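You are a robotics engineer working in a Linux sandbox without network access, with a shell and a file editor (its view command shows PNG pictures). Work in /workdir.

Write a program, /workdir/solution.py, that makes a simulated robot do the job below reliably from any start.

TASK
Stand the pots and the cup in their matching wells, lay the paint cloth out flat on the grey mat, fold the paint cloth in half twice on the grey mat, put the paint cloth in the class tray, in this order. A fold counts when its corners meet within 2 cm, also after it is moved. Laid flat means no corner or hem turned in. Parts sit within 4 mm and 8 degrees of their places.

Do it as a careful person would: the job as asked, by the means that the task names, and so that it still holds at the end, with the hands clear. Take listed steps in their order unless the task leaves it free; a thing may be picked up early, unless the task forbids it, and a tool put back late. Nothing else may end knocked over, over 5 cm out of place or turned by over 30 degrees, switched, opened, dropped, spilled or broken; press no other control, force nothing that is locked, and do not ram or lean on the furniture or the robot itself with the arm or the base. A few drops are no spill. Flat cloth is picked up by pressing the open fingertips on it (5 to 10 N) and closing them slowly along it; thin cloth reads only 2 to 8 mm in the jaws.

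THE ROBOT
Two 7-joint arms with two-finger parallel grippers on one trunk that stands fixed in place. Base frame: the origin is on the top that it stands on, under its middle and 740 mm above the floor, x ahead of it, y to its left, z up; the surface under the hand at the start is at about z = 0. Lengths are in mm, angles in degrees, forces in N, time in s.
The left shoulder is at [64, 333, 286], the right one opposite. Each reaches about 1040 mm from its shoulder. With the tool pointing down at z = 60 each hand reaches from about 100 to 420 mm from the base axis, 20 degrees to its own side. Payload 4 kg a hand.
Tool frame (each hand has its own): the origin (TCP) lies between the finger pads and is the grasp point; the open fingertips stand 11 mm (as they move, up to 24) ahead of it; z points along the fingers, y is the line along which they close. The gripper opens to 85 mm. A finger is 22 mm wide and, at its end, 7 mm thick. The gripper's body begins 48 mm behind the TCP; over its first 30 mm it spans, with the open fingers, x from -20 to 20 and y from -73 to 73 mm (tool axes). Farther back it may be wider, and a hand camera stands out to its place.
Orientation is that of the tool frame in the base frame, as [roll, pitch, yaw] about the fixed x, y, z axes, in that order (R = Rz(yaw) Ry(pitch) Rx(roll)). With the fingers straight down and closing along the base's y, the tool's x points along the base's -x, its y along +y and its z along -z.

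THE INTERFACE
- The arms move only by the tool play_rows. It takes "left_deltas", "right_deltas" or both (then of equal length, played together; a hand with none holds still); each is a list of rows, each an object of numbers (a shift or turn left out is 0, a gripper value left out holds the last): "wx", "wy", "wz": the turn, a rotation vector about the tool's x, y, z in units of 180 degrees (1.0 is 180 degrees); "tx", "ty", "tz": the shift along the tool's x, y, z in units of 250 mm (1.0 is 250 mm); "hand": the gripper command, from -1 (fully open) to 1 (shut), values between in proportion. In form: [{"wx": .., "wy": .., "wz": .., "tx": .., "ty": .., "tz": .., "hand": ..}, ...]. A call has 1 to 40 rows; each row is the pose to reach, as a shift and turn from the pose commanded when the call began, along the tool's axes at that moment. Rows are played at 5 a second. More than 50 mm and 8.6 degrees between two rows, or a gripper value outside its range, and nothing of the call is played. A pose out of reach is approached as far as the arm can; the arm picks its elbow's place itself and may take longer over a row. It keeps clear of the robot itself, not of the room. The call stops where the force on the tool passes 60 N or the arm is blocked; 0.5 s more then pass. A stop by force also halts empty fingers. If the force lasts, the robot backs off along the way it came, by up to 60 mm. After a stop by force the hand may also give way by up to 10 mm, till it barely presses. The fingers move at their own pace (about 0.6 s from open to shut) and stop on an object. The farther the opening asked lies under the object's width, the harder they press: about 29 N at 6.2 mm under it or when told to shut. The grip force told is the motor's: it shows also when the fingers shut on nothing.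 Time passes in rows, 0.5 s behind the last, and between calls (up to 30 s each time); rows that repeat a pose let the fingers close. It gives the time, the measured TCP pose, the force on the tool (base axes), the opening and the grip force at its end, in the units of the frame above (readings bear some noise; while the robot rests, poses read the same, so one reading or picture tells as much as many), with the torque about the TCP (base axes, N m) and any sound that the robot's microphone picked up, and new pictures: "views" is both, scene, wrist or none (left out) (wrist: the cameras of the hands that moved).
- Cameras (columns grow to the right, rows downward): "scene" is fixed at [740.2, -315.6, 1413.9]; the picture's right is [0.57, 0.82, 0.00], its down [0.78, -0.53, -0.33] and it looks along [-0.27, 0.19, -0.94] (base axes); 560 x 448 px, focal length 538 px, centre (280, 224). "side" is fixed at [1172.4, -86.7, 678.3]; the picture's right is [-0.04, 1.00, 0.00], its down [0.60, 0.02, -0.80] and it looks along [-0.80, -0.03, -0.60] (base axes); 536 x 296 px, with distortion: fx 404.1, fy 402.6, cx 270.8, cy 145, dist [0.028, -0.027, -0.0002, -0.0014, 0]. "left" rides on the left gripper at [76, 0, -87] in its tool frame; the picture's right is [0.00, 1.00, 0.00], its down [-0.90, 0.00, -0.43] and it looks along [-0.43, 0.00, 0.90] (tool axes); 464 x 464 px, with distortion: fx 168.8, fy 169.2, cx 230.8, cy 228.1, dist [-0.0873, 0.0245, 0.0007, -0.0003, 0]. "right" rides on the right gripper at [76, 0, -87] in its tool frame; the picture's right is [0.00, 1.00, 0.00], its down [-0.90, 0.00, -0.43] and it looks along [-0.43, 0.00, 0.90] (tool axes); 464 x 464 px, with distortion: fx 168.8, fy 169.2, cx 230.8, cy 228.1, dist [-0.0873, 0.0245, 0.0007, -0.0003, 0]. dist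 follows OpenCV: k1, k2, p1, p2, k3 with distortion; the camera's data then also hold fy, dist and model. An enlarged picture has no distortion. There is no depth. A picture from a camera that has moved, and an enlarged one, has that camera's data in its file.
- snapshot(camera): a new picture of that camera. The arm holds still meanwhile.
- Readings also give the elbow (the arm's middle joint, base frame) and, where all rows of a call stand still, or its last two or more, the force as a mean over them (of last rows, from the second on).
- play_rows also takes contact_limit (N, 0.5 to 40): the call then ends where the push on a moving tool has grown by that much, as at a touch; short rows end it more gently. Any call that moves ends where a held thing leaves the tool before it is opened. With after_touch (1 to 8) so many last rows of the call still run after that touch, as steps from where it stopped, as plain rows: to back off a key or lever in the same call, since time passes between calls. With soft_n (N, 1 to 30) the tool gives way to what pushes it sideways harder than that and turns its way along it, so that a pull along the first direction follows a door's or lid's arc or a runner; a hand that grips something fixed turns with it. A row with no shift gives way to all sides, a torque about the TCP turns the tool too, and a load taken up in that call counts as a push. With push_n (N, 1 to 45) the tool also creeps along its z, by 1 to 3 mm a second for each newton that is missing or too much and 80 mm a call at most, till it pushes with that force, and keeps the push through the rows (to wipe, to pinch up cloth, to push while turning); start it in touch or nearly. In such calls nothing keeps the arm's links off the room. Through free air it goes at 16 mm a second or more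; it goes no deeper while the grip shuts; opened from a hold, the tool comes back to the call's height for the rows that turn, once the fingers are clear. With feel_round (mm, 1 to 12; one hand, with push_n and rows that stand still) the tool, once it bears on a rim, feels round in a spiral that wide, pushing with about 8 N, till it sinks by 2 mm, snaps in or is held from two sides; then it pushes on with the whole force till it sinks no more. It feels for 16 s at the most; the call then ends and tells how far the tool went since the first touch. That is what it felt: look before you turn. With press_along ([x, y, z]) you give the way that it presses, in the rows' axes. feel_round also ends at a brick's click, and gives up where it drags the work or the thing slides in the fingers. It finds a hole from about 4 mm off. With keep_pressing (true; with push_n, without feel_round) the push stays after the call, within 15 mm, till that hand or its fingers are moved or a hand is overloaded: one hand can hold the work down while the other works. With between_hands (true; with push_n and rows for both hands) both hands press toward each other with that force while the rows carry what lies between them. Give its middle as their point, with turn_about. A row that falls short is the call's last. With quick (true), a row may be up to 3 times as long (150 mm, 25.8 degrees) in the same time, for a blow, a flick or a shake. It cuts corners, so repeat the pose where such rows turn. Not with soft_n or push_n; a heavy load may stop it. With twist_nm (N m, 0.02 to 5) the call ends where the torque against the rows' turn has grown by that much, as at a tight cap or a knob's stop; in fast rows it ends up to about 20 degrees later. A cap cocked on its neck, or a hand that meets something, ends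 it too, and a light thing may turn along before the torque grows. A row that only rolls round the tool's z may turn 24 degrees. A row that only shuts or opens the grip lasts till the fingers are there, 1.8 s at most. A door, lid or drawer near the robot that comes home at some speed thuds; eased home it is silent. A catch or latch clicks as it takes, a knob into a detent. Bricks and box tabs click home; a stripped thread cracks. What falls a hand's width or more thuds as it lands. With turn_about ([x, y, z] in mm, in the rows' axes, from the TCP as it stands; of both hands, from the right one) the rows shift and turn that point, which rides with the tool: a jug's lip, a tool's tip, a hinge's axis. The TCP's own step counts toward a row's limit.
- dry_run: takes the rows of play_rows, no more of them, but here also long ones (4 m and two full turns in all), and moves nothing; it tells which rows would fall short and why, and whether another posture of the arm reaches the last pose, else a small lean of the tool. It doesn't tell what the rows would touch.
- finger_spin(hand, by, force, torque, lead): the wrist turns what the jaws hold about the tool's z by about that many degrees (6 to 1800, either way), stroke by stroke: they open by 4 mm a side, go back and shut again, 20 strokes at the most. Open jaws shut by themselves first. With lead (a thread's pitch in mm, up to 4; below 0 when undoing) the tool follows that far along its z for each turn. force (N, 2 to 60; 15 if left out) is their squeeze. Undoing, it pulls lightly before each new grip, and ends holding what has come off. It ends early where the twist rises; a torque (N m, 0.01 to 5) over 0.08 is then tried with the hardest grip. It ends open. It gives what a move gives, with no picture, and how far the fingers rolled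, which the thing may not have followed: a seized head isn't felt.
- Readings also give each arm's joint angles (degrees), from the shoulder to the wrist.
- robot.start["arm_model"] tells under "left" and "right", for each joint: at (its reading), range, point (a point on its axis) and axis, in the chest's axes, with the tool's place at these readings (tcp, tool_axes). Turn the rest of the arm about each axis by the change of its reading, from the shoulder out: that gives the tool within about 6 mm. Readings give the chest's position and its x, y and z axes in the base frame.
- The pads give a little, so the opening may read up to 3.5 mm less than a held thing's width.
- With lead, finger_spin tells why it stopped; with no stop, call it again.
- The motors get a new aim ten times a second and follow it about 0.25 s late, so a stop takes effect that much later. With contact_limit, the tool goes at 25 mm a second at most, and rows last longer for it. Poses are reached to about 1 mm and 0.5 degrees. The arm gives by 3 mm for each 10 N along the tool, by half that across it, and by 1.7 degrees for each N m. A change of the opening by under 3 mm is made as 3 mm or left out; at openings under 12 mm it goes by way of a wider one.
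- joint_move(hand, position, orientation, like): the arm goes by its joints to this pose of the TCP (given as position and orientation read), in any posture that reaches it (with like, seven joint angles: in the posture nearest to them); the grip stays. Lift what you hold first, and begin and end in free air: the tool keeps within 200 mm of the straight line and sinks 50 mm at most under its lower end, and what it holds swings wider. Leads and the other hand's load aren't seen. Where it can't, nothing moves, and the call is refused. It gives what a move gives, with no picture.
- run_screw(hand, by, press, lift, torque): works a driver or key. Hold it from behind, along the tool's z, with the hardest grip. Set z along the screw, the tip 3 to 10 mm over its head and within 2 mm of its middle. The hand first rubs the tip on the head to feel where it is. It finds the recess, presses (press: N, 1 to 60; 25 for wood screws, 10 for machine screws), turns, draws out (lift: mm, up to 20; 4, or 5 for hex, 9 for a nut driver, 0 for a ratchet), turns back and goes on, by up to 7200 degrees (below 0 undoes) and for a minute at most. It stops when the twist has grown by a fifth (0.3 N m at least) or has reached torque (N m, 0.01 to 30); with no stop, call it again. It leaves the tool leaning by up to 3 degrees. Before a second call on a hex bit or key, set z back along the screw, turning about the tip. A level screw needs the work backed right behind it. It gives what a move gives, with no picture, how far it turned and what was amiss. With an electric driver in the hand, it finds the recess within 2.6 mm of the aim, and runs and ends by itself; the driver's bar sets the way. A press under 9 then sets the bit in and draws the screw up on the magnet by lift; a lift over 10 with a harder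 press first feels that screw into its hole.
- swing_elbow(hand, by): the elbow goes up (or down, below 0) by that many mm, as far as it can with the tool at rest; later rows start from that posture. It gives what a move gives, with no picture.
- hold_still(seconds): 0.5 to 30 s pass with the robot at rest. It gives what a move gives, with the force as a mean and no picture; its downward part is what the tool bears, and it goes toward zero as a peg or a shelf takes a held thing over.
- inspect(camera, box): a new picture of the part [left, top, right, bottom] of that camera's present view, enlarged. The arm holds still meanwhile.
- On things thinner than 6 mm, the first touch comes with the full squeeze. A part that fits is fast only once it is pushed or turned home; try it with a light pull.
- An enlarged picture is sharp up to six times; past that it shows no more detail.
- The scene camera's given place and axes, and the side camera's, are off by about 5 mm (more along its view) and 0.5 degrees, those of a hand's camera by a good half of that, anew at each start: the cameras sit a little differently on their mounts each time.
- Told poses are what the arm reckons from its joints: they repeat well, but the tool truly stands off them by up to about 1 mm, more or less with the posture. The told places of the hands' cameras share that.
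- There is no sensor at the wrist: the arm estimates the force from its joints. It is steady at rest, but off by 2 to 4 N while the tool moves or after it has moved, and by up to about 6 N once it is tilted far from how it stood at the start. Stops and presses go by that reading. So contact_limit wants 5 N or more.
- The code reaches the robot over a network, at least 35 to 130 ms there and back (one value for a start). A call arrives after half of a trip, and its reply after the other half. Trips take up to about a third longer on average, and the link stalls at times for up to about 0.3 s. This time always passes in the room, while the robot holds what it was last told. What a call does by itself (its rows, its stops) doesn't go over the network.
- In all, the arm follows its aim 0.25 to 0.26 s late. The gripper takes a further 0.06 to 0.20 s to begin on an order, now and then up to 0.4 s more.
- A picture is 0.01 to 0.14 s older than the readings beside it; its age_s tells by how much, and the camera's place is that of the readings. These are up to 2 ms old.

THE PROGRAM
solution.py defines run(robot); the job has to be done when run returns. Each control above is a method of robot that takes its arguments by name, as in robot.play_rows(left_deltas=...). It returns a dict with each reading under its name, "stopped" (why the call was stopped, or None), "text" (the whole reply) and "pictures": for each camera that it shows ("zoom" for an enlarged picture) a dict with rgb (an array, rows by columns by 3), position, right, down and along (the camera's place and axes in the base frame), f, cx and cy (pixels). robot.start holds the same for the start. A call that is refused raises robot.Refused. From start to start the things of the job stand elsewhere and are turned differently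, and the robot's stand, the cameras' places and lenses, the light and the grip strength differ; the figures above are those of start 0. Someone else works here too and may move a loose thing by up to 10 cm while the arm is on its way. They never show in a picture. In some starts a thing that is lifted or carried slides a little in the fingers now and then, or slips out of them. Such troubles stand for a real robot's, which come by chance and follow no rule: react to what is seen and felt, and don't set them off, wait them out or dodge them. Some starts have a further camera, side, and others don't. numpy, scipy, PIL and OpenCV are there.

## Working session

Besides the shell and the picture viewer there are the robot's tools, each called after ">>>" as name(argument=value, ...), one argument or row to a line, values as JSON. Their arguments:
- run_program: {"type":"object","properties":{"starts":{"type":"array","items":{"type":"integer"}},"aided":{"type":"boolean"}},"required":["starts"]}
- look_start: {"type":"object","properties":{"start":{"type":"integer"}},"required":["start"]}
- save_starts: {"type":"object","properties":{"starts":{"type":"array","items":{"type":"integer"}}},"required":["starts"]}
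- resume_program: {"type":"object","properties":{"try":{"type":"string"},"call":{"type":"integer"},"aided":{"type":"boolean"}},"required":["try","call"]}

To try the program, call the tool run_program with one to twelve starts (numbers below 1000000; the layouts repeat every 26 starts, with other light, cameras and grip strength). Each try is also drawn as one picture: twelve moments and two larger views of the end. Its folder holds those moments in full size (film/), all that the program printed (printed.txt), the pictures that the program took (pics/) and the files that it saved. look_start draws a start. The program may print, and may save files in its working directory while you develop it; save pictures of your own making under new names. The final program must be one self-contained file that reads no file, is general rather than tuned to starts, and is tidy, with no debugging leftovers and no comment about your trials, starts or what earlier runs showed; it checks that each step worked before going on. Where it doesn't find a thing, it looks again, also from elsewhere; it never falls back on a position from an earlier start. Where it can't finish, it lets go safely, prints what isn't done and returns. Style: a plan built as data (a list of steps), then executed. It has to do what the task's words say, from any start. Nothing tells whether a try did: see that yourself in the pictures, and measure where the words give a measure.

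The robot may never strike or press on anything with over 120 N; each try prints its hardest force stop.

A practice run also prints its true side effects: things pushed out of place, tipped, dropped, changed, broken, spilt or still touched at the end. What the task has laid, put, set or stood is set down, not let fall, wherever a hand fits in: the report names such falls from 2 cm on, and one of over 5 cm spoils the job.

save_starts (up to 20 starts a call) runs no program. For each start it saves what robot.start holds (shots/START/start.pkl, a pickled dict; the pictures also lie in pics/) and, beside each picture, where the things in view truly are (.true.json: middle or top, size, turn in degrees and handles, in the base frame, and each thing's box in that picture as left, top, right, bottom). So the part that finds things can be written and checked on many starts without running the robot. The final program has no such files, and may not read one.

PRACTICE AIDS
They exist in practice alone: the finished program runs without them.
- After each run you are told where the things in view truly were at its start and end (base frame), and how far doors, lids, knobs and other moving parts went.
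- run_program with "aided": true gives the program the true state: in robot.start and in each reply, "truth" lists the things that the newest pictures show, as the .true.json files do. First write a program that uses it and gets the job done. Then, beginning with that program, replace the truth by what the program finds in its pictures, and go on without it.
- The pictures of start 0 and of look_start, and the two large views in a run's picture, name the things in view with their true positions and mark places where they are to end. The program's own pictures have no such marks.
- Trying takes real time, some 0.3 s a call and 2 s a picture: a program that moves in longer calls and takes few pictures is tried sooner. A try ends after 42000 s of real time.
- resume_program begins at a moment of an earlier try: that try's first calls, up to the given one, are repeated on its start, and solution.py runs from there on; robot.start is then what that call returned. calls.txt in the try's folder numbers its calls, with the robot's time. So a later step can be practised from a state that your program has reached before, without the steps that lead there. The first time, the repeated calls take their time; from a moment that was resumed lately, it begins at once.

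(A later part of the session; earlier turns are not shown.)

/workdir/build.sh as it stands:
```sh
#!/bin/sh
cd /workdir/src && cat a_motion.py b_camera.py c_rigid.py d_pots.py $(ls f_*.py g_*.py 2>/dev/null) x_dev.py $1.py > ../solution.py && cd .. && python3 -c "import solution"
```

```bash
cd /workdir && cat src/d_pots.py; cat src/x_dev.py src/e4.py
```

```text
CAMERA_ON_TOOL = np.array([76.0, 0.0, -87.0])
PARK = {"left": Pose((430, 400, 330), 130), "right": Pose((460, -470, 330), 110)}
REST = Pose((420, -250, 250), 180)
ROBOT_POSTS = np.array([(0, 0, 48, 50), (52, -11, 15, 105), (52, 11, 15, 105), (25, 0, 28, 105), (-10, 0, 28, 200),
                        (-50, 0, 32, 400), (-100, 0, 50, 900), (60, -330, 58, 340), (60, 330, 58, 340)], float)
SURVEY_LOOKS = [[((400, -330), 90), ((290, -130), 130)],
                [((520, -150), 90), ((360, -430), 60), ((230, -30), 170)],
                [((560, -400), 120), ((400, 50), 120), ((300, -200), 200)]]
TILTS = (0, -4, 4, *range(-56, -7, 8), *range(8, 57, 8))


def other(hand):
    return HANDS[hand == "left"]


def look_pose(hand, target, height, yaw):
    """The pose in which the hand's camera stands straight over a place."""
    pose = Pose((0, 0, 0), yaw)
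    return wound(hand, pose.but(p=at(target, height) - pose.axes @ CAMERA_ON_TOOL))


def tool_pose(hand, point, yaw, tilt, depth):
    """The pose with a point this far ahead of the TCP, tilted about the line along which the jaws close."""
    pose = Pose((0, 0, 0), yaw, tilt * along(yaw))
    return wound(hand, pose.but(p=point - depth * pose.axes[:, 2]))


@functools.lru_cache
def hand_balls(gap):
    """Balls (x, y, z, radius in the tool frame) that cover the open hand and the wrist."""
    balls = [(0, 0, -68, 21), (76, 0, -87, 25), (40, 0, -100, 25), (0, 0, -112, 38), (0, 0, -145, 46),
             (0, 0, -190, 50), (60, 0, -170, 35), (0, 0, -250, 50), (0, 0, -310, 60)]
    for side in (-1, 1):
        balls += [(x, side * (gap / 2 + 3.5), z, 4) for x in (-8, 0, 8) for z in (20, 12)]
        balls += [(0, side * (gap / 2 + 6), -2, 12), (0, side * (gap / 2 + 16), -32, 18)]
        balls += [(0, side * y, -68, 21) for y in (25, 48)]
    return np.array(balls, float)


def clearance(pose, gap, posts):
    """The least room between the hand and upright posts (x, y, radius, top)."""
    balls = hand_balls(gap)
    centres = pose.p + balls[:, :3] @ pose.axes.T
    beside = np.hypot(centres[:, :1] - posts[:, 0], centres[:, 1:2] - posts[:, 1]) - posts[:, 2]
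    above = centres[:, 2:] - posts[:, 3]
    distance = np.where((beside > 0) | (above > 0), np.hypot(np.maximum(beside, 0), np.maximum(above, 0)),
                        np.maximum(beside, above))
    return float((distance - balls[:, 3:]).min(initial=1000.0))


def cloth_posts(views):
    """Upright posts that fill the heap of cloth."""
    grid = Grid(*TABLE, 4.0)
    seen = [view.sample(view.clear, grid.points()) for view in views]
    tops = np.zeros(grid.x.shape)
    for z in (5, 20, 35):
        cloth = [view.sample(np.maximum(view.paints["beige"], view.paints["red"]), grid.points(z)) for view in views]
        likely = np.min([1 - shown * (1 - share) for shown, share in zip(seen, cloth)], axis=0) * np.max(seen, axis=0)
        labels, _ = ndimage.label(ndimage.binary_opening(cv2.blur(likely, (3, 3)) > 0.4, np.ones((3, 3))))
        tops[labels == 1 + np.argmax(np.bincount(labels.ravel(), minlength=2)[1:])] = z + 10
    tops = np.maximum(tops, np.minimum(80, 8 * ndimage.distance_transform_edt(tops > 0)))
    keep = (tops > 0) & (np.indices(tops.shape) % 2 == 0).all(axis=0)
    return np.column_stack([grid.x[keep], grid.y[keep], np.full(keep.sum(), 7.0), tops[keep]])


class Hold:
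    """How a vessel sits in a hand: at which of its heights, how far ahead of the TCP, and at what tilt."""

    def __init__(self, hand, vessel, lie, yaw, tilt, slope, depth):
        self.hand, self.vessel, self.tilt, self.slope, self.depth = hand, vessel, tilt, slope, depth
        self.level = vessel.height / 2 if slope else vessel.height - 14
        self.hang = math.hypot(vessel.height / 2, vessel.rim) if slope else self.level
        self.width = 2 * float(np.interp((self.level + 11) / vessel.height, *vessel.profile))
        self.open = round(2 * vessel.rim + 16)
        self.point = lie.centre + (self.level - vessel.height / 2) * lie.axis
        self.grasp = tool_pose(hand, self.point, yaw, tilt, depth)

    def pose(self, point, yaw, slope):
        """The hand's pose that has the held point there, with the vessel at that slope."""
        return tool_pose(self.hand, point, yaw, self.tilt - self.slope + slope, self.depth)


Goal = collections.namedtuple("Goal", "point yaw slope in_well")


class PotWork:
    """Stands the pots and the cup in their wells."""

    def __init__(self, rig):
        self.rig = rig
        self.tray = None
        self.lies = {}
        self.stood = set()
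        self.upset = set()
        self.ruled_out = collections.defaultdict(list)
        self.cloth = np.zeros((0, 4))

    def way_to(self, hand, pose):
        """A way for the hand that stays above everything on the table."""
        here = self.rig.pose(hand)
        if norm((pose.p - here.p)[:2]) < 15 and abs(pose.yaw - here.yaw) < 15:
            return [pose]
        lifted = here.but(z=max(here.p[2], 115))
        return [lifted] + swing(hand, lifted, pose.but(z=max(pose.p[2], 115))) + [pose]

    def look(self, hand, pose, gap=None):
        self.rig.move({hand: self.way_to(hand, pose)}, gap=gap, rest=1, views="wrist")
        return self.rig.view(hand)

    def park(self, hand):
        if norm(self.rig.pose(hand).p - PARK[hand].p) > 30:
            self.rig.move({hand: self.way_to(hand, PARK[hand])})

    def barred(self, vessel):
        """Circles in which the vessel isn't looked for from afar."""
        wells = [(*self.tray.well(v), 36) for v in POTS + [CUP] if v is vessel or vessel not in self.upset]
        return wells + [post[:3] for post in ROBOT_POSTS] + self.ruled_out[vessel]

    def survey(self, looks):
        """Looks over the table from above and notes where the vessels and the cloth are."""
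        rig, views = self.rig, []
        for target, yaw in looks:
            here = {hand: rig.pose(hand) for hand in HANDS}
            goal = {"right": look_pose("right", target, 400, yaw), "left": PARK["left"]}
            rig.move({hand: [here[hand].but(z=max(here[hand].p[2], 150)), goal[hand]] for hand in HANDS},
                     gap=FULL_GAP, rest=1, views="wrist")
            views.append(rig.view("right"))
        self.cloth = cloth_posts(views)
        self.tray = self.tray or find_tray(views)
        for vessel in (set(POTS + [CUP]) - self.stood) if self.tray else ():
            place, sure = find_vessel(views, vessel, Grid(*TABLE, 3.0), self.barred(vessel))
            log("survey", vessel.name, place, round(sure, 2), true_xy(rig, vessel))  #D
            if sure > 0.35:
                self.lies[vessel] = Lie(at(place, vessel.height / 2), UP, 0.0)

    def look_at_tray(self, yaw, height=205.0):
        view = self.look("right", look_pose("right", self.tray.dots()[2], height, yaw))
        dots = find_dots(view, self.tray, 10)
        if len(dots) < 3:
            self.tray = find_tray([view]) or self.tray
            dots = find_dots(view, self.tray, 10)
        return view, dots

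    def find_wells(self):
        """Finds the tray; its marks, seen closely from several sides, also tell how the camera sits."""
        for looks in SURVEY_LOOKS:
            self.survey(looks)
            sightings = []
            for yaw, height in ((90, 260), (90, 190), (175, 190), (260, 200)) if self.tray else ():
                view, dots = self.look_at_tray(yaw, height)
                if len(dots) >= 3:
                    sightings.append((view, dots))
                    self.tray = fit_tray(self.tray, sightings[-1:], False)[0]
            if len(sightings) >= 2:
                tray, mount, miss = fit_tray(self.tray, sightings, True)
                log("tray", tray.centre.round(2), round(tray.yaw, 2), tray.paints, mount.round(2), miss)  #D
                if miss < 2:
                    self.tray, self.rig.mount["right"] = tray, mount
                    return
            self.tray = None
        raise Trouble("the tray's wells weren't found")

    def check_tray(self):
        """Looks where the tray is now, and returns that view."""
        yaw = self.tray.yaw + (90 if self.rig.pose("right").yaw < 180 else 270)
        for height in (205, 380, 205):
            view, dots = self.look_at_tray(yaw, height)
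            if len(dots) >= 3 and height < 300:
                tray = fit_tray(self.tray, [(view, dots)], False)[0]
                log("  tray check", len(dots), (tray.dots() - self.tray.dots())[[0, 4], :2].round(1).tolist())  #D
                if np.abs(tray.dots() - self.tray.dots()).max() > 0.8:
                    self.tray = tray
                break
        return view

    def tray_stays(self):
        """Whether the marks that show past the held vessel are still where they were."""
        view = self.rig.view("right")
        misses = [norm(pixel - view.pixels(self.tray.dots()[k])) for k, pixel in find_dots(view, self.tray, 10).items()]
        log("  dots", np.round(misses, 2))  #D
        return bool(misses) and np.median(misses) < 2.5

    def posts(self, but):
        """The table, the tray and the other vessels."""
        posts = [(300, 0, 2000, 0), (*self.tray.place(Tray.BAY), 135, Tray.FLOOR)]
        posts += [(*self.tray.place((u, v)), 15, Tray.TOP) for u in (-106, -90, -74) for v in np.linspace(-109, 109, 15)]
        walls = [(117, v) for v in range(-120, 121, 6)] + [(u, v) for u in range(-60, 120, 6) for v in (-120, 120)]
        posts += [(*self.tray.place(uv), 4, Tray.TOP) for uv in walls]
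        for vessel, lie in self.lies.items():
            radius = vessel.rim + 1 + norm(lie.axis[:2]) * vessel.height / 3
            posts += [(*lie.centre[:2], radius, lie.centre[2] + vessel.height / 2)] * (vessel is not but)
        posts += [(*self.tray.well(v), v.rim + 1, v.height + Tray.FLOOR) for v in self.stood - {but}]
        return np.array(posts, float)

    def holds(self, hand, vessel, lie):
        """The ways to grip the vessel that leave room for the hand, each with its cost."""
        slope = math.degrees(math.acos(np.clip(lie.axis[2], -1, 1)))
        turns = [(heading(lie.axis), slope), (heading(lie.axis) + 180, -slope)]
        if abs(lie.axis[2]) > 0.98:
            turns = [(yaw, end) for yaw in range(0, 360, 10) for end in ((0,) if slope < 90 else (180, -180))]
        posts, here, found = self.posts(vessel), self.rig.pose(hand), []
        for (yaw, slope), tilt, depth in itertools.product(turns, TILTS, (13, 17, 21, 24)[:4 if len(turns) == 2 else 3]):
            hold = Hold(hand, vessel, lie, yaw, tilt, slope, depth)
            spare = posture(hand, hold.grasp)[1]
            if spare < 2 or depth == 17 and not slope:
                continue
            room, own, soft = (clearance(hold.grasp, hold.open, near) for near in (posts, ROBOT_POSTS, self.cloth))
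            if room > 1.5 and own > -14:
                found.append((2.0 * max(14 - room, 0) * (not slope) + 1.5 * max(20 - own, 0) + 3.0 * max(8 - soft, 0)
                              + 0.5 * abs(tilt) + 0.08 * max(18 - spare, 0) ** 2 + 2.0 * (depth - 13)
                              + 0.03 * abs(hold.grasp.yaw - here.yaw), hold))
        return sorted(found, key=lambda option: option[0])

    def best_goal(self, hold, wells=True):
        """Where to take a held vessel, with the cost: its well, else upright on the mat, else lying there."""
        vessel, posts, options = hold.vessel, self.posts(hold.vessel), []
        if wells and hold.hand == "right" and not hold.slope:
            point = at(self.tray.well(vessel), Tray.FLOOR + hold.level)
            options += [(0, Goal(point, self.tray.yaw + turn, 0, True)) for turn in (90, 270)]
        for spot in (self.tray.place((u, v)) for v in (310, 390) for u in (-60, -150, 30)):
            if all(norm(lie.centre[:2] - spot) > 90 for v, lie in self.lies.items() if v is not vessel):
                bearing = heading(spot - SHOULDER[hold.hand][:2])
                options += [(100, Goal(at(spot, hold.level), bearing + turn, 0, False)) for turn in range(30, 331, 30)]
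                options += [(200, Goal(at(spot, vessel.rim), bearing + turn, math.copysign(90, hold.slope), False))
                            for turn in (90, 270) if hold.slope]
        ranked = sorted(((cost + 0.05 * abs(hold.pose(*goal[:3]).yaw - hold.grasp.yaw), goal) for cost, goal in options
                         if abs(hold.tilt - hold.slope + goal.slope) < 73), key=lambda option: option[0])
        for cost, goal in ranked:
            poses = [hold.pose(goal.point, goal.yaw, slope) for slope in (goal.slope, hold.slope)]
            if (min(posture(hold.hand, pose)[1] for pose in poses) > (6 if goal.in_well else 14)
                    and clearance(poses[0], round(hold.width + 10), posts) > 1):
                return cost, goal
        return math.inf, None

    def carry_way(self, hold, start, goal):
        """The way of a held vessel to over its goal, just clear of what stands between."""
        hand, options = hold.hand, []
        posts = np.vstack([self.posts(hold.vessel), self.cloth])
        over = hold.pose(goal.point, goal.yaw, hold.slope)
        round_the_heap = hold.pose(at(self.tray.place((-80, 160)), 0), goal.yaw, hold.slope)
        for stops in ([start, over], [start, round_the_heap, over])[:1 + goal.in_well]:
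            way = [start] + [pose for a, b in zip(stops, stops[1:]) for pose in swing(hand, a, b)]
            poses = [a.toward(b, share) for a, b in zip(way, way[1:]) for share in np.linspace(0, 1, 6)]
            line = np.array([pose.p + hold.depth * pose.axes[:, 2] for pose in poses])[:, :2]
            gaps = np.linalg.norm(line[:, None] - posts[:, :2], axis=2) - posts[:, 2] - hold.vessel.rim
            close = gaps.min(axis=0) < np.clip(np.minimum(gaps[0], gaps[-1]) - 4, 2, 20)
            z = posts[close, 3].max() + 10 + hold.hang - hold.depth * start.axes[2, 2]
            z = max(z, hold.grasp.p[2] + 12)
            while z < 200 and min(clearance(pose.but(z=z), round(hold.width), posts) for pose in poses[::2]) < 7:
                z += 10
            options.append((z + 0.15 * np.linalg.norm(np.diff(line, axis=0), axis=1).sum(), [p.but(z=z) for p in way]))
        way = min(options, key=lambda option: option[0])[1]
        if goal.slope != hold.slope:
            high = at(goal.point, hold.hang + 10)
            way += [hold.pose(high, goal.yaw, slope) for slope in np.linspace(hold.slope, goal.slope, 5)]
        return way

    def plan(self, hand, vessel, lie):
        """A hold and a goal for which the robot finds the whole way in reach, or None."""
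        holds, refused = self.holds(hand, vessel, lie), []
        while holds and len(refused) < 12:
            options = []
            for cost, hold in holds:
                if options and cost > min(option[0] for option in options):
                    break
                more, goal = self.best_goal(hold)
                options.append((cost + more, hold, goal))
            _, hold, goal = min(options, key=lambda option: option[0])
            if goal is None:
                break
            log("  try", hand, round(hold.grasp.yaw), hold.tilt, round(hold.slope), hold.depth, goal, round(_, 1))  #D
            way = self.way_to(hand, hold.grasp.shifted(50 * UP)) + [hold.grasp]
            if self.rig.reachable({hand: way + self.carry_way(hold, hold.grasp, goal) + [hold.pose(*goal[:3])]}):
                return hold, goal
            refused.append(hold)
            if len(refused) != 2 or not self.rig.reset_elbow(hand, PARK[hand] if hand == "left" else REST):
                holds = [(cost, h) for cost, h in holds
                         if abs(h.grasp.yaw - hold.grasp.yaw) > 25 or abs(h.tilt - hold.tilt) > 10]
        return None

    def sight(self, hold, lie):
        """Hovers over a standing vessel and tells where the hand's camera sees it, or None."""
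        vessel = hold.vessel
        view = self.look(hold.hand, hold.grasp.but(z=vessel.height + 50), hold.open)
        place, sure = find_vessel([view], vessel, Grid.around(lie.centre, 170, 2.0), self.barred(vessel))
        seen = fit_vessel([view], vessel, at(place, vessel.height / 2), UP, (5, 0, 0))
        log("  sight", vessel.name, round(sure, 2), seen.centre.round(1), round(seen.score, 2), true_xy(self.rig, vessel))  #D
        return seen if sure > 0.4 and seen.score > (0.75 if norm(seen.centre - lie.centre) < 30 else 0.5) else None

    def examine(self, vessel, near):
        """Looks at a vessel closely from three sides; returns how it lies, or None."""
        hand, views = "right", []
        posts, target = np.vstack([self.posts(vessel), self.cloth, ROBOT_POSTS]), at(near, 25)
        poses = [tool_pose(hand, target, yaw, tilt, depth) for yaw in range(0, 360, 20)
                 for tilt in range(-40, 41, 10) for depth in (85, 130)]
        poses = [pose for pose in poses if posture(hand, pose)[1] > 10 and clearance(pose, FULL_GAP, posts) > 20]
        for _ in range(9):
            def merit(pose):
                camera = pose.p + pose.axes @ CAMERA_ON_TOOL - target
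                apart = min((norm(unit(camera) - unit(view.position - target)) for view in views), default=0.0)
                return (min(apart, 0.7) + 0.5 * min(unit(camera)[2], 0.85) - norm(camera) / 400
                        - norm(pose.lean) / 300 - abs(pose.yaw - self.rig.pose(hand).yaw) / 1200)

            if len(views) == 3 or not poses:
                break
            pose = max(poses, key=merit)
            poses = [p for p in poses if abs(p.yaw - pose.yaw) > 25 or norm(p.lean - pose.lean) > 15]
            if self.rig.reachable({hand: self.way_to(hand, pose)}):
                views.append(self.look(hand, pose, FULL_GAP))
        lie = fit_any_lie(views, vessel, near) if len(views) > 1 else None
        log("  examine", vessel.name, len(views), lie, true_xy(self.rig, vessel))  #D
        return lie if lie and lie.score > 0.72 else None

    def lower(self, hand, pose):
        """Goes down to a pose or to the first touch; returns how high above the pose that was."""
        for _ in range(4):
            before = self.rig.now[hand + "_ft_force"][2]
            stopped = self.rig.move({hand: pose}, speed=25, contact_limit=8)
            if not stopped or self.rig.now[hand + "_ft_force"][2] > min(before + 3, 4):
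                break
        return self.rig.pose(hand).p[2] - pose.p[2]

    def grip(self, hold):
        """Closes the hand on the vessel; tells whether it holds it."""
        rig, hand = self.rig, hold.hand
        rig.move({hand: self.way_to(hand, hold.grasp.shifted(32 * UP))}, gap=hold.open)
        if self.lower(hand, hold.grasp) < 4:
            rig.move({hand: hold.grasp}, gap=hold.width - hold.vessel.squeeze, rest=1)
            if self.holding(hold) and rig.gap(hand) < 2 * hold.vessel.rim + 3:
                return True
        self.let_go(hold)
        return False

    def holding(self, hold):
        return self.rig.gap(hold.hand) > hold.width - hold.vessel.squeeze + 1.8

    def let_go(self, hold):
        here = self.rig.pose(hold.hand)
        gap = 2 * hold.vessel.rim + 10
        self.rig.play({hold.hand: [(here, gap)] * 2 + [(here.shifted(k * 15 * UP), gap) for k in (1, 2, 4)]})

    def insert(self, hold, goal):
        """Lowers the held vessel into its well; tells whether it went in."""
        rig, hand = self.rig, hold.hand
        if not self.tray_stays():
            self.check_tray()
            goal = goal._replace(point=at(self.tray.well(hold.vessel), goal.point[2]),
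                                 yaw=goal.yaw + wrap(2 * (self.tray.yaw + 90 - goal.yaw)) / 2)
            rig.move({hand: self.way_to(hand, hold.pose(*goal[:3]).shifted(60 * UP))})
        floor = hold.pose(*goal[:3]).shifted(-2 * UP)
        height = self.lower(hand, floor)
        log("  insert height", round(height, 2))  #D
        if 12 < height < 32 and self.holding(hold):
            down = [float(v) for v in rig.pose(hand).axes.T @ -UP]
            rig.move({hand: rig.pose(hand)}, rest=1, push_n=10, feel_round=4, press_along=down)
            return rig.pose(hand).p[2] - floor.p[2] < max(12, height - 10)
        return height <= 12

    def move_vessel(self, hold, goal):
        """Takes the vessel to its goal; returns the place at which it was set down, or None."""
        rig, hand = self.rig, hold.hand
        if not self.grip(hold):
            return hold.point
        while goal:
            rig.move({hand: self.carry_way(hold, rig.pose(hand), goal)}, speed=170, rest=1, views="wrist")
            log("  over goal", goal.point.round(1), true_xy(rig, hold.vessel))  #D
            if not self.holding(hold):
                break
            if not goal.in_well:
                self.lower(hand, hold.pose(*goal[:3]).shifted(-4 * UP))
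            elif not self.insert(hold, goal) and self.holding(hold):
                log("  insert failed")  #D
                rig.move({hand: rig.pose(hand).shifted(20 * UP)})
                goal = self.best_goal(hold, wells=False)[1]
                continue
            held = self.holding(hold)
            self.let_go(hold)
            return goal.point if held else None
        log("  DROPPED")  #D
        self.let_go(hold)
        return None

    def is_seated(self, vessel, view):
        """Whether the view shows the vessel upright in its well."""
        shown = vessel._replace(height=vessel.height + Tray.FLOOR - Tray.TOP, foot=vessel.foot + 1.2)
        centre = at(self.tray.well(vessel), Tray.TOP + shown.height / 2)
        lie = fit_vessel([view], shown, centre, UP, (3, 0, 0))
        log("  seated?", vessel.name, (lie.centre - centre)[:2].round(1), round(lie.score, 2), true_xy(self.rig, vessel))  #D
        return lie.score > 0.7 and norm(lie.centre - centre) < 4

    def locate(self, vessel, searches):
        """Searches for a vessel whose place isn't known; at last it may be at its own well."""
        self.survey(SURVEY_LOOKS[searches % len(SURVEY_LOOKS)])
        if vessel in self.upset and (vessel not in self.lies or searches % 2):
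            self.lies[vessel] = Lie(at(self.tray.well(vessel), vessel.height / 2), UP, 0.0)

    def stand(self, vessel):
        searches = 0
        for _ in range(24):
            if vessel not in self.lies:
                self.locate(vessel, searches)
                searches += 1
                continue
            lie = noted = self.lies.pop(vessel)
            if vessel in self.upset:
                if norm(noted.centre[:2] - self.tray.centre) < 200 and self.is_seated(vessel, self.check_tray()):
                    self.stood.add(vessel)
                    return
                lie = self.examine(vessel, noted.centre)
                if lie is None:
                    self.ruled_out[vessel].append((*noted.centre[:2], 25))
                    continue
            plan = self.plan("right", vessel, lie)
            if plan is None:
                self.park("right")
                plan = self.plan("left", vessel, lie)
            if plan is None:
                self.ruled_out[vessel].append((*lie.centre[:2], 25))
                continue
            hold, goal = plan
            if vessel not in self.upset:
                lie = self.sight(hold, noted)
                if lie is None or norm(lie.centre - noted.centre) > 15:
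                    self.lies[vessel] = lie or noted
                    self.upset |= {vessel} if lie is None else set()
                    self.park("left")
                    continue
                hold = Hold(hold.hand, vessel, lie, hold.grasp.yaw, hold.tilt, 0, hold.depth)
            place = self.move_vessel(hold, goal)
            self.park("left")
            self.ruled_out[vessel].clear()
            self.upset.add(vessel)
            if place is not None:
                self.lies[vessel] = Lie(at(place, vessel.height / 2), UP, 0.0)
        raise Trouble("the %s isn't in its well" % vessel.name)
import time
T0 = time.time()
def log(*a):
    with open('log.txt', 'a') as f: print(*a, file=f)
def thing(r, name):
    return [t for t in (r.get('truth') or []) if t['name'].startswith(name)]
def true_xy(g, v):
    t = thing(g.now, v.paint + ' ')
    return t[0]['centre'] if t else ''
def trace(g, hands, tag=''):
    L = g.now; g.n = getattr(g, 'n', 0) + 1
    log(f"     .{tag} t={L['t']} R{time.time()-T0:.0f}", *[f"{h[0]}:{L[h+'_position']} F{[round(v) for v in L[h+'_ft_force']]} g{L[h+'_finger_gap']} q{[round(v) for v in L[h+'_joint angles']]}".replace(', ',',') for h in hands], ' '.join(L.get('pictures') or {}))
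    for l in L['text'].split('\n'):
        if not l.startswith(('t:', 'left_', 'right_', 'chest', 'left joints', 'right joints')): log('       !', l[:220])
def truth(g, r=None, quiet=False):
    t = thing(r or g.now, 'paint cloth')
    if not t:
        t = thing(g.call('snapshot', camera='scene'), 'paint cloth')
    if t:
        t = t[0]
        if not quiet: log('  TRUE cloth', {k: v for k, v in t.items() if k not in ('name', 'box', 'corners')})
        return np.array(t['own_corners']), np.array(t['centre'])
def run(robot):
    g = Rig(robot); W = PotWork(g)
    W.find_wells()
    for v in [CUP] + POTS:
        try: W.stand(v)
        except Trouble as e:
            print('trouble', e)
    log('POTS DONE', len(W.stood))
```

```bash
cd /workdir && ./build.sh e4 && cat dev.py && cat lg.py
```

```text
import pickle, json, glob, os, sys
import numpy as np, cv2
def load(*parts):
    ns={}
    src=''.join(open(f'/workdir/src/{p}.py').read() for p in parts)
    exec(compile(src,'parts','exec'),ns); return ns
def shot(i): return pickle.load(open(f'/workdir/shots/{i}/start.pkl','rb'))
def true(i):
    T={}
    for f in glob.glob(f'/workdir/shots/{i}/pics/*.true.json'):
        for t in json.load(open(f))['things']:
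            n=t['name'].split()[0]
            if n=='class': n='tray' if 'centre' in t else 'floor'
            T[n]=t
    return T
def pic(f):
    f=f[:-4] if f.endswith('.png') else f
    d=json.load(open(f+'.json')); d['rgb']=cv2.imread(f+'.png')[...,::-1].copy(); return d
def save(f,im): cv2.imwrite('/workdir/v/'+f,np.ascontiguousarray(np.clip(im,0,255).astype(np.uint8)[...,::-1]) if im.ndim==3 else im)
def tiles(ims,cols):
    H=max(i.shape[0] for i in ims);W=max(i.shape[1] for i in ims)
    M=np.zeros(((len(ims)+cols-1)//cols*H,cols*W,3),np.uint8)
    for k,i in enumerate(ims):
        if i.ndim==2: i=np.dstack([i]*3)
        M[k//cols*H:k//cols*H+i.shape[0],k%cols*W:k%cols*W+i.shape[1]]=np.clip(i,0,255)
    return M
import re
def runviews(run,ns,hand='right',gap=None):
    """wrist views of a run with the mount from its log; .tcp is worked out from the camera"""
    m=np.zeros(6); gaps=[]
    for l in open(f'/workdir/runs/{run}/log.txt'):
        if l.startswith('tray ') and hand=='right': m=np.array(re.findall(r'\[(.*?)\]',l)[2].split(),float)
        if l.startswith('mount '+hand): m=np.array(re.findall(r'\[(.*?)\]',l)[0].split(),float)
        q=re.search(hand[0]+r':\[(.*?)\] F\[(.*?)\] g([\d.]+)',l)
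        if q and l.rstrip().endswith(('right','left')): gaps.append((np.array(q[1].split(','),float),float(q[3]),float(re.search(r't=([\d.]+)',l)[1])))
    out=[]
    for f in sorted(glob.glob(f'/workdir/runs/{run}/pics/*_{hand}.png'))[1:]:
        P=pic(f); d,a=np.array(P['down']),np.array(P['along']); x=-0.9026*d-0.4305*a; z=-0.4305*d+0.9026*a
        tcp=np.array(P['position'])-76*x+87*z
        g=min(gaps,key=lambda g:np.linalg.norm(g[0]-tcp))
        v=ns['View'](P,g[1]).remounted(m); v.name=os.path.basename(f)[:3]; v.tcp=tcp; v.gap=g[1]; v.t=g[2]; out.append(v)
    return out
import re,sys,glob
for d in sorted(glob.glob(f'runs/{sys.argv[1]}_start*'),key=lambda d:int(d.split('start')[1])):
    L=open(d+'/log.txt').read().split('\n'); o=d[9:]+':'; last=None
    for l in L:
        m=re.match(r'     \..*? t=([\d.]+) R\d+ r:\[(.*?)\] F\[(.*?)\] g([\d.]+)',l)
        if m: last=[float(v) for v in m[2].split(',')]; g=m[4]; t=m[1]
        if l.startswith('  over well'):
            m=re.match(r'  over well \[(.*?)\] \[(.*?)\]',l)
            if m:
                goal=[float(v) for v in m[1].split()]; tr=[float(v) for v in m[2].split(',')]
                o+=f'\n   t{t} g{g} z{last[2]:.0f} true-tcp {[round(a-b) for a,b in zip(tr,last)]}'
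        elif l.startswith('  insert height'): o+=' h'+l.split()[-1]
        elif l.startswith('  dots'): o+=l[6:]
        elif 'first touch' in l: o+=' FEEL'+l.split(':')[-1]
        elif l.startswith('  stood'): o+=l[7:l.index(']')+1] if ']' in l else l
        elif l.startswith(('  carry stopped','  insert failed')): o+=' !!'+l[2:15]
    print(o)
```

>>> run_program(
  starts=[1,10,4,25,22,11,7,19],
  aided=true,
)

```text
start 1: the program ran to its end; ended at 206 s after 104 calls; force stops 0; side effects: none; picture: runs/008_start1/film.png
truly, at the start (base frame, mm): white class paint pot middle [107.0, -225.0, 22.0], turned -111.0 degrees; yellow class paint pot middle [238.0, -199.0, 22.0], turned -129.0 degrees; red class paint pot middle [68.0, -90.0, 22.0], turned 123.0 degrees; blue class paint pot middle [411.0, -154.0, 22.0], turned -61.0 degrees; black class paint pot middle [322.0, -134.0, 22.0], turned -113.0 degrees; green rinsing cup middle [565.0, -134.0, 30.0], turned -89.0 degrees; paint cloth middle [245.0, -337.0, 22.0], its own corners [[265.0, -333.0, 1.0], [189.0, -408.0, 1.0], [326.0, -391.0, 1.0], [267.0, -185.0, 5.0]], 27% lying open; grey mat top [410.0, 170.0, 0.0], turned -90.0 degrees; class tray top [522.0, -312.0, 6.0], turned -90.0 degrees; class tray middle [495.0, -312.0, 10.0], turned -90.0 degrees
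truly, at the end (base frame, mm): white class paint pot middle [402.0, -211.0, 28.0], turned -113.0 degrees; yellow class paint pot middle [402.0, -248.0, 28.0], turned -119.0 degrees; red class paint pot middle [402.0, -287.0, 28.0], turned 102.0 degrees; blue class paint pot middle [402.0, -325.0, 28.0], turned -62.0 degrees; black class paint pot middle [402.0, -363.0, 28.0], turned -113.0 degrees; green rinsing cup middle [404.0, -404.0, 36.0], turned -89.0 degrees; paint cloth middle [245.0, -337.0, 22.0], its own corners [[265.0, -333.0, 1.0], [189.0, -408.0, 1.0], [326.0, -391.0, 1.0], [271.0, -180.0, 1.0]], 28% lying open; grey mat top [410.0, 170.0, 0.0], turned -90.0 degrees; class tray top [521.0, -311.0, 6.0], turned -90.0 degrees; class tray middle [494.0, -311.0, 10.0], turned -90.0 degrees; folded teal t-shirt middle [531.0, 555.0, 31.0], turned -89.0 degrees; folded teal t-shirt middle [530.0, 547.0, 10.0], turned -91.0 degrees; teal t-shirt middle [275.0, 563.0, 31.0], its own corners (two of the hem, then the upper outer ends) [[197.0, 556.0, 1.0], [269.0, 566.0, 1.0], [325.0, 462.0, 1.0], [221.0, 638.0, 1.0]], the middle of its top edge [359.0, 539.0, 5.0], 20% lying open

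start 10: the program ran to its end; ended at 137 s after 69 calls; force stops 0; side effects: none; picture: runs/008_start10/film.png
truly, at the start (base frame, mm): white class paint pot middle [305.0, -75.0, 22.0], turned -164.0 degrees; yellow class paint pot middle [88.0, -228.0, 22.0], turned 54.0 degrees; red class paint pot middle [368.0, -106.0, 22.0], turned -90.0 degrees; blue class paint pot middle [160.0, -71.0, 22.0], turned -90.0 degrees; black class paint pot middle [67.0, -90.0, 22.0], turned 82.0 degrees; green rinsing cup middle [496.0, -70.0, 30.0], turned -102.0 degrees; paint cloth middle [210.0, -327.0, 22.0], its own corners [[234.0, -326.0, 1.0], [135.0, -421.0, 1.0], [302.0, -382.0, 1.0], [250.0, -173.0, 2.0]], 30% lying open; grey mat top [360.0, 220.0, 0.0], turned -90.0 degrees; class tray top [472.0, -262.0, 6.0], turned -90.0 degrees; class tray middle [445.0, -262.0, 10.0], turned -90.0 degrees
truly, at the end (base frame, mm): white class paint pot middle [354.0, -163.0, 28.0], turned -164.0 degrees; yellow class paint pot middle [354.0, -201.0, 28.0], turned 64.0 degrees; red class paint pot middle [354.0, -238.0, 28.0], turned -90.0 degrees; blue class paint pot middle [354.0, -276.0, 28.0], turned -91.0 degrees; black class paint pot middle [354.0, -314.0, 28.0], turned 62.0 degrees; green rinsing cup middle [356.0, -356.0, 36.0], turned -103.0 degrees; paint cloth middle [210.0, -327.0, 22.0], its own corners [[234.0, -326.0, 1.0], [135.0, -421.0, 1.0], [302.0, -382.0, 1.0], [250.0, -173.0, 2.0]], 30% lying open; grey mat top [360.0, 220.0, 0.0], turned -90.0 degrees; class tray top [472.0, -262.0, 6.0], turned -90.0 degrees; class tray middle [445.0, -262.0, 10.0], turned -90.0 degrees; folded teal t-shirt middle [481.0,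 605.0, 31.0], turned -89.0 degrees; folded teal t-shirt middle [480.0, 597.0, 10.0], turned -91.0 degrees; teal t-shirt middle [224.0, 613.0, 31.0], its own corners (two of the hem, then the upper outer ends) [[147.0, 606.0, 1.0], [219.0, 616.0, 1.0], [275.0, 512.0, 1.0], [170.0, 688.0, 1.0]], the middle of its top edge [309.0, 589.0, 5.0], 20% lying open

start 4: the program ran to its end; ended at 1507 s after 618 calls; force stops 0; side effects: none; picture: runs/008_start4/film.png
truly, at the start (base frame, mm): white class paint pot middle [376.0, -131.0, 22.0], turned -82.0 degrees; yellow class paint pot middle [237.0, -220.0, 22.0], turned 125.0 degrees; red class paint pot middle [435.0, -122.0, 22.0], turned -90.0 degrees; blue class paint pot middle [293.0, -147.0, 22.0], turned 117.0 degrees; black class paint pot middle [120.0, -176.0, 22.0], turned 152.0 degrees; green rinsing cup middle [548.0, -127.0, 30.0], turned 91.0 degrees; paint cloth middle [226.0, -357.0, 24.0], its own corners [[249.0, -349.0, 1.0], [150.0, -424.0, 1.0], [295.0, -419.0, 1.0], [258.0, -212.0, 25.0]], 28% lying open; grey mat top [410.0, 170.0, 0.0], turned -90.0 degrees; class tray top [522.0, -312.0, 6.0], turned -90.0 degrees; class tray middle [495.0, -312.0, 10.0], turned -90.0 degrees
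truly, at the end (base frame, mm): white class paint pot middle [519.0, 59.0, 22.0], turned -51.0 degrees; yellow class paint pot middle [397.0, -252.0, 28.0], turned -172.0 degrees; red class paint pot middle [399.0, -292.0, 28.0], turned -57.0 degrees; blue class paint pot middle [401.0, -329.0, 28.0], turned 120.0 degrees; black class paint pot middle [402.0, -367.0, 28.0], turned 155.0 degrees; green rinsing cup middle [408.0, -409.0, 36.0], turned 93.0 degrees; paint cloth middle [375.0, -359.0, 23.0], its own corners [[463.0, -487.0, -1.0], [230.0, -403.0, 1.0], [369.0, -361.0, 1.0], [540.0, -335.0, 10.0]], 41% lying open; grey mat top [410.0, 170.0, 0.0], turned -90.0 degrees; class tray top [519.0, -310.0, 6.0], turned -87.0 degrees; folded teal t-shirt middle [531.0, 555.0, 31.0], turned -89.0 degrees; folded teal t-shirt middle [530.0, 547.0, 10.0], turned -91.0 degrees; teal t-shirt middle [274.0, 563.0, 31.0], its own corners (two of the hem, then the upper outer ends) [[197.0, 556.0, 1.0], [269.0, 566.0, 1.0], [325.0, 462.0, 1.0], [220.0, 638.0, 1.0]], the middle of its top edge [359.0, 539.0, 5.0], 20% lying open; class tray middle [492.0, -311.0, 10.0], turned -87.0 degrees
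trouble the white pot isn't in its well

start 25: the program ran to its end; ended at 145 s after 75 calls; force stops 0; side effects: none; picture: runs/008_start25/film.png
truly, at the start (base frame, mm): white class paint pot middle [21.0, -197.0, 22.0], turned 125.0 degrees; yellow class paint pot middle [68.0, -52.0, 22.0], turned 20.0 degrees; red class paint pot middle [557.0, -180.0, 22.0], turned 42.0 degrees; blue class paint pot middle [106.0, -170.0, 22.0], turned 109.0 degrees; black class paint pot middle [307.0, -207.0, 22.0], turned -84.0 degrees; green rinsing cup middle [382.0, -164.0, 30.0], turned 55.0 degrees; paint cloth middle [182.0, -384.0, 24.0], its own corners [[195.0, -380.0, 1.0], [97.0, -451.0, 3.0], [266.0, -420.0, 1.0], [229.0, -237.0, 1.0]], 26% lying open; grey mat top [360.0, 120.0, 0.0], turned -90.0 degrees; class tray top [472.0, -362.0, 6.0], turned -90.0 degrees; class tray middle [445.0, -362.0, 10.0], turned -90.0 degrees
truly, at the end (base frame, mm): white class paint pot middle [355.0, -262.0, 28.0], turned 144.0 degrees; yellow class paint pot middle [354.0, -298.0, 28.0], turned -30.0 degrees; red class paint pot middle [355.0, -337.0, 28.0], turned 42.0 degrees; blue class paint pot middle [355.0, -375.0, 28.0], turned 109.0 degrees; black class paint pot middle [355.0, -413.0, 28.0], turned -73.0 degrees; green rinsing cup middle [356.0, -455.0, 36.0], turned 54.0 degrees; paint cloth middle [182.0, -384.0, 24.0], its own corners [[195.0, -380.0, 1.0], [97.0, -451.0, 3.0], [266.0, -420.0, 1.0], [229.0, -237.0, 1.0]], 26% lying open; grey mat top [360.0, 120.0, 0.0], turned -90.0 degrees; class tray top [473.0, -362.0, 6.0], turned -90.0 degrees; class tray middle [446.0, -362.0, 10.0], turned -90.0 degrees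; folded teal t-shirt middle [481.0, 505.0, 31.0], turned -89.0 degrees; folded teal t-shirt middle [480.0, 497.0, 10.0], turned -91.0 degrees; teal t-shirt middle [225.0, 513.0, 31.0], its own corners (two of the hem, then the upper outer ends) [[147.0, 506.0, 1.0], [219.0, 516.0, 1.0], [275.0, 412.0, 1.0], [171.0, 588.0, 1.0]], the middle of its top edge [309.0, 489.0, 5.0], 20% lying open

start 22: the program ran to its end; ended at 228 s after 121 calls; force stops 0; side effects: none; picture: runs/008_start22/film.png
truly, at the start (base frame, mm): white class paint pot middle [277.0, -277.0, 22.0], turned -157.0 degrees; yellow class paint pot middle [139.0, -286.0, 22.0], turned 29.0 degrees; red class paint pot middle [361.0, -266.0, 22.0], turned -36.0 degrees; blue class paint pot middle [-9.0, -161.0, 22.0], turned -63.0 degrees; black class paint pot middle [589.0, -275.0, 22.0], turned -3.0 degrees; green rinsing cup middle [479.0, -290.0, 30.0], turned -130.0 degrees; paint cloth middle [208.0, -515.0, 21.0], its own corners [[230.0, -519.0, 1.0], [141.0, -590.0, 1.0], [275.0, -579.0, 1.0], [237.0, -365.0, 1.0]], 28% lying open; grey mat top [360.0, 20.0, 0.0], turned -90.0 degrees; class tray top [472.0, -462.0, 6.0], turned -90.0 degrees; class tray middle [445.0, -462.0, 10.0], turned -90.0 degrees
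truly, at the end (base frame, mm): white class paint pot middle [357.0, -362.0, 28.0], turned -127.0 degrees; yellow class paint pot middle [357.0, -400.0, 28.0], turned 87.0 degrees; red class paint pot middle [357.0, -438.0, 28.0], turned -37.0 degrees; blue class paint pot middle [357.0, -476.0, 28.0], turned -24.0 degrees; black class paint pot middle [356.0, -514.0, 28.0], turned -4.0 degrees; green rinsing cup middle [358.0, -555.0, 36.0], turned -90.0 degrees; paint cloth middle [208.0, -515.0, 21.0], its own corners [[230.0, -519.0, 1.0], [141.0, -590.0, 1.0], [275.0, -579.0, 1.0], [237.0, -365.0, 1.0]], 28% lying open; grey mat top [360.0, 20.0, 0.0], turned -90.0 degrees; class tray top [475.0, -462.0, 6.0], turned -90.0 degrees; class tray middle [448.0, -462.0, 10.0], turned -90.0 degrees; folded teal t-shirt middle [481.0, 405.0, 31.0], turned -89.0 degrees; folded teal t-shirt middle [480.0, 397.0, 10.0], turned -91.0 degrees; teal t-shirt middle [224.0, 413.0, 31.0], its own corners (two of the hem, then the upper outer ends) [[147.0, 406.0, 1.0], [219.0, 416.0, 1.0], [275.0, 312.0, 1.0], [170.0, 488.0, 1.0]], the middle of its top edge [309.0, 389.0, 5.0], 20% lying open

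start 11: the program ran to its end; ended at 139 s after 68 calls; force stops 0; side effects: none; picture: runs/008_start11/film.png
truly, at the start (base frame, mm): white class paint pot middle [115.0, -137.0, 22.0], turned -19.0 degrees; yellow class paint pot middle [14.0, -86.0, 22.0], turned -24.0 degrees; red class paint pot middle [420.0, -83.0, 22.0], turned 83.0 degrees; blue class paint pot middle [90.0, 0.0, 22.0], turned -8.0 degrees; black class paint pot middle [180.0, -76.0, 22.0], turned -1.0 degrees; green rinsing cup middle [533.0, -60.0, 30.0], turned -131.0 degrees; paint cloth middle [219.0, -315.0, 21.0], its own corners [[231.0, -313.0, 1.0], [136.0, -396.0, 5.0], [316.0, -341.0, 1.0], [229.0, -156.0, 1.0]], 27% lying open; grey mat top [360.0, 220.0, 0.0], turned -90.0 degrees; class tray top [472.0, -262.0, 6.0], turned -90.0 degrees; class tray middle [445.0, -262.0, 10.0], turned -90.0 degrees
truly, at the end (base frame, mm): white class paint pot middle [352.0, -164.0, 28.0], turned -9.0 degrees; yellow class paint pot middle [352.0, -202.0, 28.0], turned -45.0 degrees; red class paint pot middle [352.0, -238.0, 28.0], turned 82.0 degrees; blue class paint pot middle [352.0, -278.0, 28.0], turned -98.0 degrees; black class paint pot middle [352.0, -316.0, 28.0], turned -1.0 degrees; green rinsing cup middle [354.0, -356.0, 36.0], turned -138.0 degrees; paint cloth middle [219.0, -315.0, 21.0], its own corners [[231.0, -313.0, 1.0], [136.0, -396.0, 5.0], [316.0, -341.0, 1.0], [229.0, -156.0, 1.0]], 27% lying open; grey mat top [360.0, 220.0, 0.0], turned -90.0 degrees; class tray top [471.0, -263.0, 6.0], turned -90.0 degrees; class tray middle [444.0, -263.0, 10.0], turned -90.0 degrees; folded teal t-shirt middle [481.0, 605.0,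 31.0], turned -89.0 degrees; folded teal t-shirt middle [480.0, 597.0, 10.0], turned -91.0 degrees; teal t-shirt middle [225.0, 613.0, 31.0], its own corners (two of the hem, then the upper outer ends) [[147.0, 606.0, 1.0], [219.0, 616.0, 1.0], [275.0, 512.0, 1.0], [171.0, 688.0, 1.0]], the middle of its top edge [309.0, 589.0, 5.0], 20% lying open

start 7: the program ran to its end; ended at 357 s after 166 calls; force stops 0; side effects: none; picture: runs/008_start7/film.png
truly, at the start (base frame, mm): white class paint pot middle [185.0, -190.0, 22.0], turned -121.0 degrees; yellow class paint pot middle [117.0, -45.0, 22.0], turned -12.0 degrees; red class paint pot middle [605.0, -163.0, 22.0], turned -13.0 degrees; blue class paint pot middle [-2.0, -114.0, 22.0], turned 59.0 degrees; black class paint pot middle [246.0, -204.0, 22.0], turned -113.0 degrees; green rinsing cup middle [500.0, -189.0, 30.0], turned -98.0 degrees; paint cloth middle [263.0, -396.0, 22.0], its own corners [[289.0, -406.0, 1.0], [178.0, -483.0, 3.0], [347.0, -448.0, 1.0], [275.0, -240.0, 1.0]], 30% lying open; grey mat top [410.0, 120.0, 0.0], turned -90.0 degrees; class tray top [522.0, -362.0, 6.0], turned -90.0 degrees; class tray middle [495.0, -362.0, 10.0], turned -90.0 degrees
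truly, at the end (base frame, mm): white class paint pot middle [403.0, -263.0, 28.0], turned -101.0 degrees; yellow class paint pot middle [403.0, -302.0, 28.0], turned 58.0 degrees; red class paint pot middle [403.0, -339.0, 28.0], turned -13.0 degrees; blue class paint pot middle [403.0, -377.0, 28.0], turned 99.0 degrees; black class paint pot middle [403.0, -416.0, 28.0], turned -72.0 degrees; green rinsing cup middle [406.0, -457.0, 36.0], turned -98.0 degrees; paint cloth middle [263.0, -396.0, 22.0], its own corners [[289.0, -406.0, 1.0], [178.0, -483.0, 3.0], [347.0, -448.0, 1.0], [275.0, -240.0, 1.0]], 30% lying open; grey mat top [410.0, 120.0, 0.0], turned -90.0 degrees; class tray top [522.0, -363.0, 6.0], turned -90.0 degrees; class tray middle [495.0, -363.0, 10.0], turned -90.0 degrees; folded teal t-shirt middle [531.0, 505.0, 31.0], turned -89.0 degrees; folded teal t-shirt middle [530.0, 497.0, 10.0], turned -91.0 degrees; teal t-shirt middle [274.0, 513.0, 31.0], its own corners (two of the hem, then the upper outer ends) [[197.0, 506.0, 1.0], [269.0, 516.0, 1.0], [325.0, 412.0, 1.0], [220.0, 588.0, 1.0]], the middle of its top edge [359.0, 489.0, 5.0], 20% lying open

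start 19: the program ran to its end; ended at 136 s after 66 calls; force stops 0; side effects: none; picture: runs/008_start19/film.png
truly, at the start (base frame, mm): white class paint pot middle [280.0, -138.0, 22.0], turned 28.0 degrees; yellow class paint pot middle [57.0, -222.0, 22.0], turned -150.0 degrees; red class paint pot middle [207.0, -137.0, 22.0], turned 24.0 degrees; blue class paint pot middle [171.0, -209.0, 22.0], turned 180.0 degrees; black class paint pot middle [118.0, -144.0, 22.0], turned -113.0 degrees; green rinsing cup middle [423.0, -142.0, 30.0], turned -164.0 degrees; paint cloth middle [195.0, -394.0, 22.0], its own corners [[220.0, -406.0, 1.0], [117.0, -490.0, -2.0], [285.0, -447.0, 1.0], [233.0, -244.0, 1.0]], 27% lying open; grey mat top [360.0, 170.0, 0.0], turned -90.0 degrees; class tray top [472.0, -312.0, 6.0], turned -90.0 degrees; class tray middle [445.0, -312.0, 10.0], turned -90.0 degrees
truly, at the end (base frame, mm): white class paint pot middle [353.0, -213.0, 28.0], turned 27.0 degrees; yellow class paint pot middle [352.0, -250.0, 28.0], turned -132.0 degrees; red class paint pot middle [352.0, -287.0, 28.0], turned 24.0 degrees; blue class paint pot middle [352.0, -325.0, 28.0], turned -171.0 degrees; black class paint pot middle [351.0, -364.0, 28.0], turned -114.0 degrees; green rinsing cup middle [353.0, -406.0, 36.0], turned -165.0 degrees; paint cloth middle [195.0, -394.0, 22.0], its own corners [[220.0, -406.0, 1.0], [117.0, -490.0, -2.0], [285.0, -447.0, 1.0], [233.0, -244.0, 1.0]], 27% lying open; grey mat top [360.0, 170.0, 0.0], turned -90.0 degrees; class tray top [472.0, -312.0, 6.0], turned -90.0 degrees; class tray middle [445.0, -312.0, 10.0], turned -90.0 degrees; folded teal t-shirt middle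 [481.0, 555.0, 31.0], turned -89.0 degrees; folded teal t-shirt middle [480.0, 547.0, 10.0], turned -91.0 degrees; teal t-shirt middle [225.0, 563.0, 31.0], its own corners (two of the hem, then the upper outer ends) [[147.0, 556.0, 1.0], [219.0, 566.0, 1.0], [275.0, 462.0, 1.0], [171.0, 638.0, 1.0]], the middle of its top edge [309.0, 539.0, 5.0], 20% lying open
```

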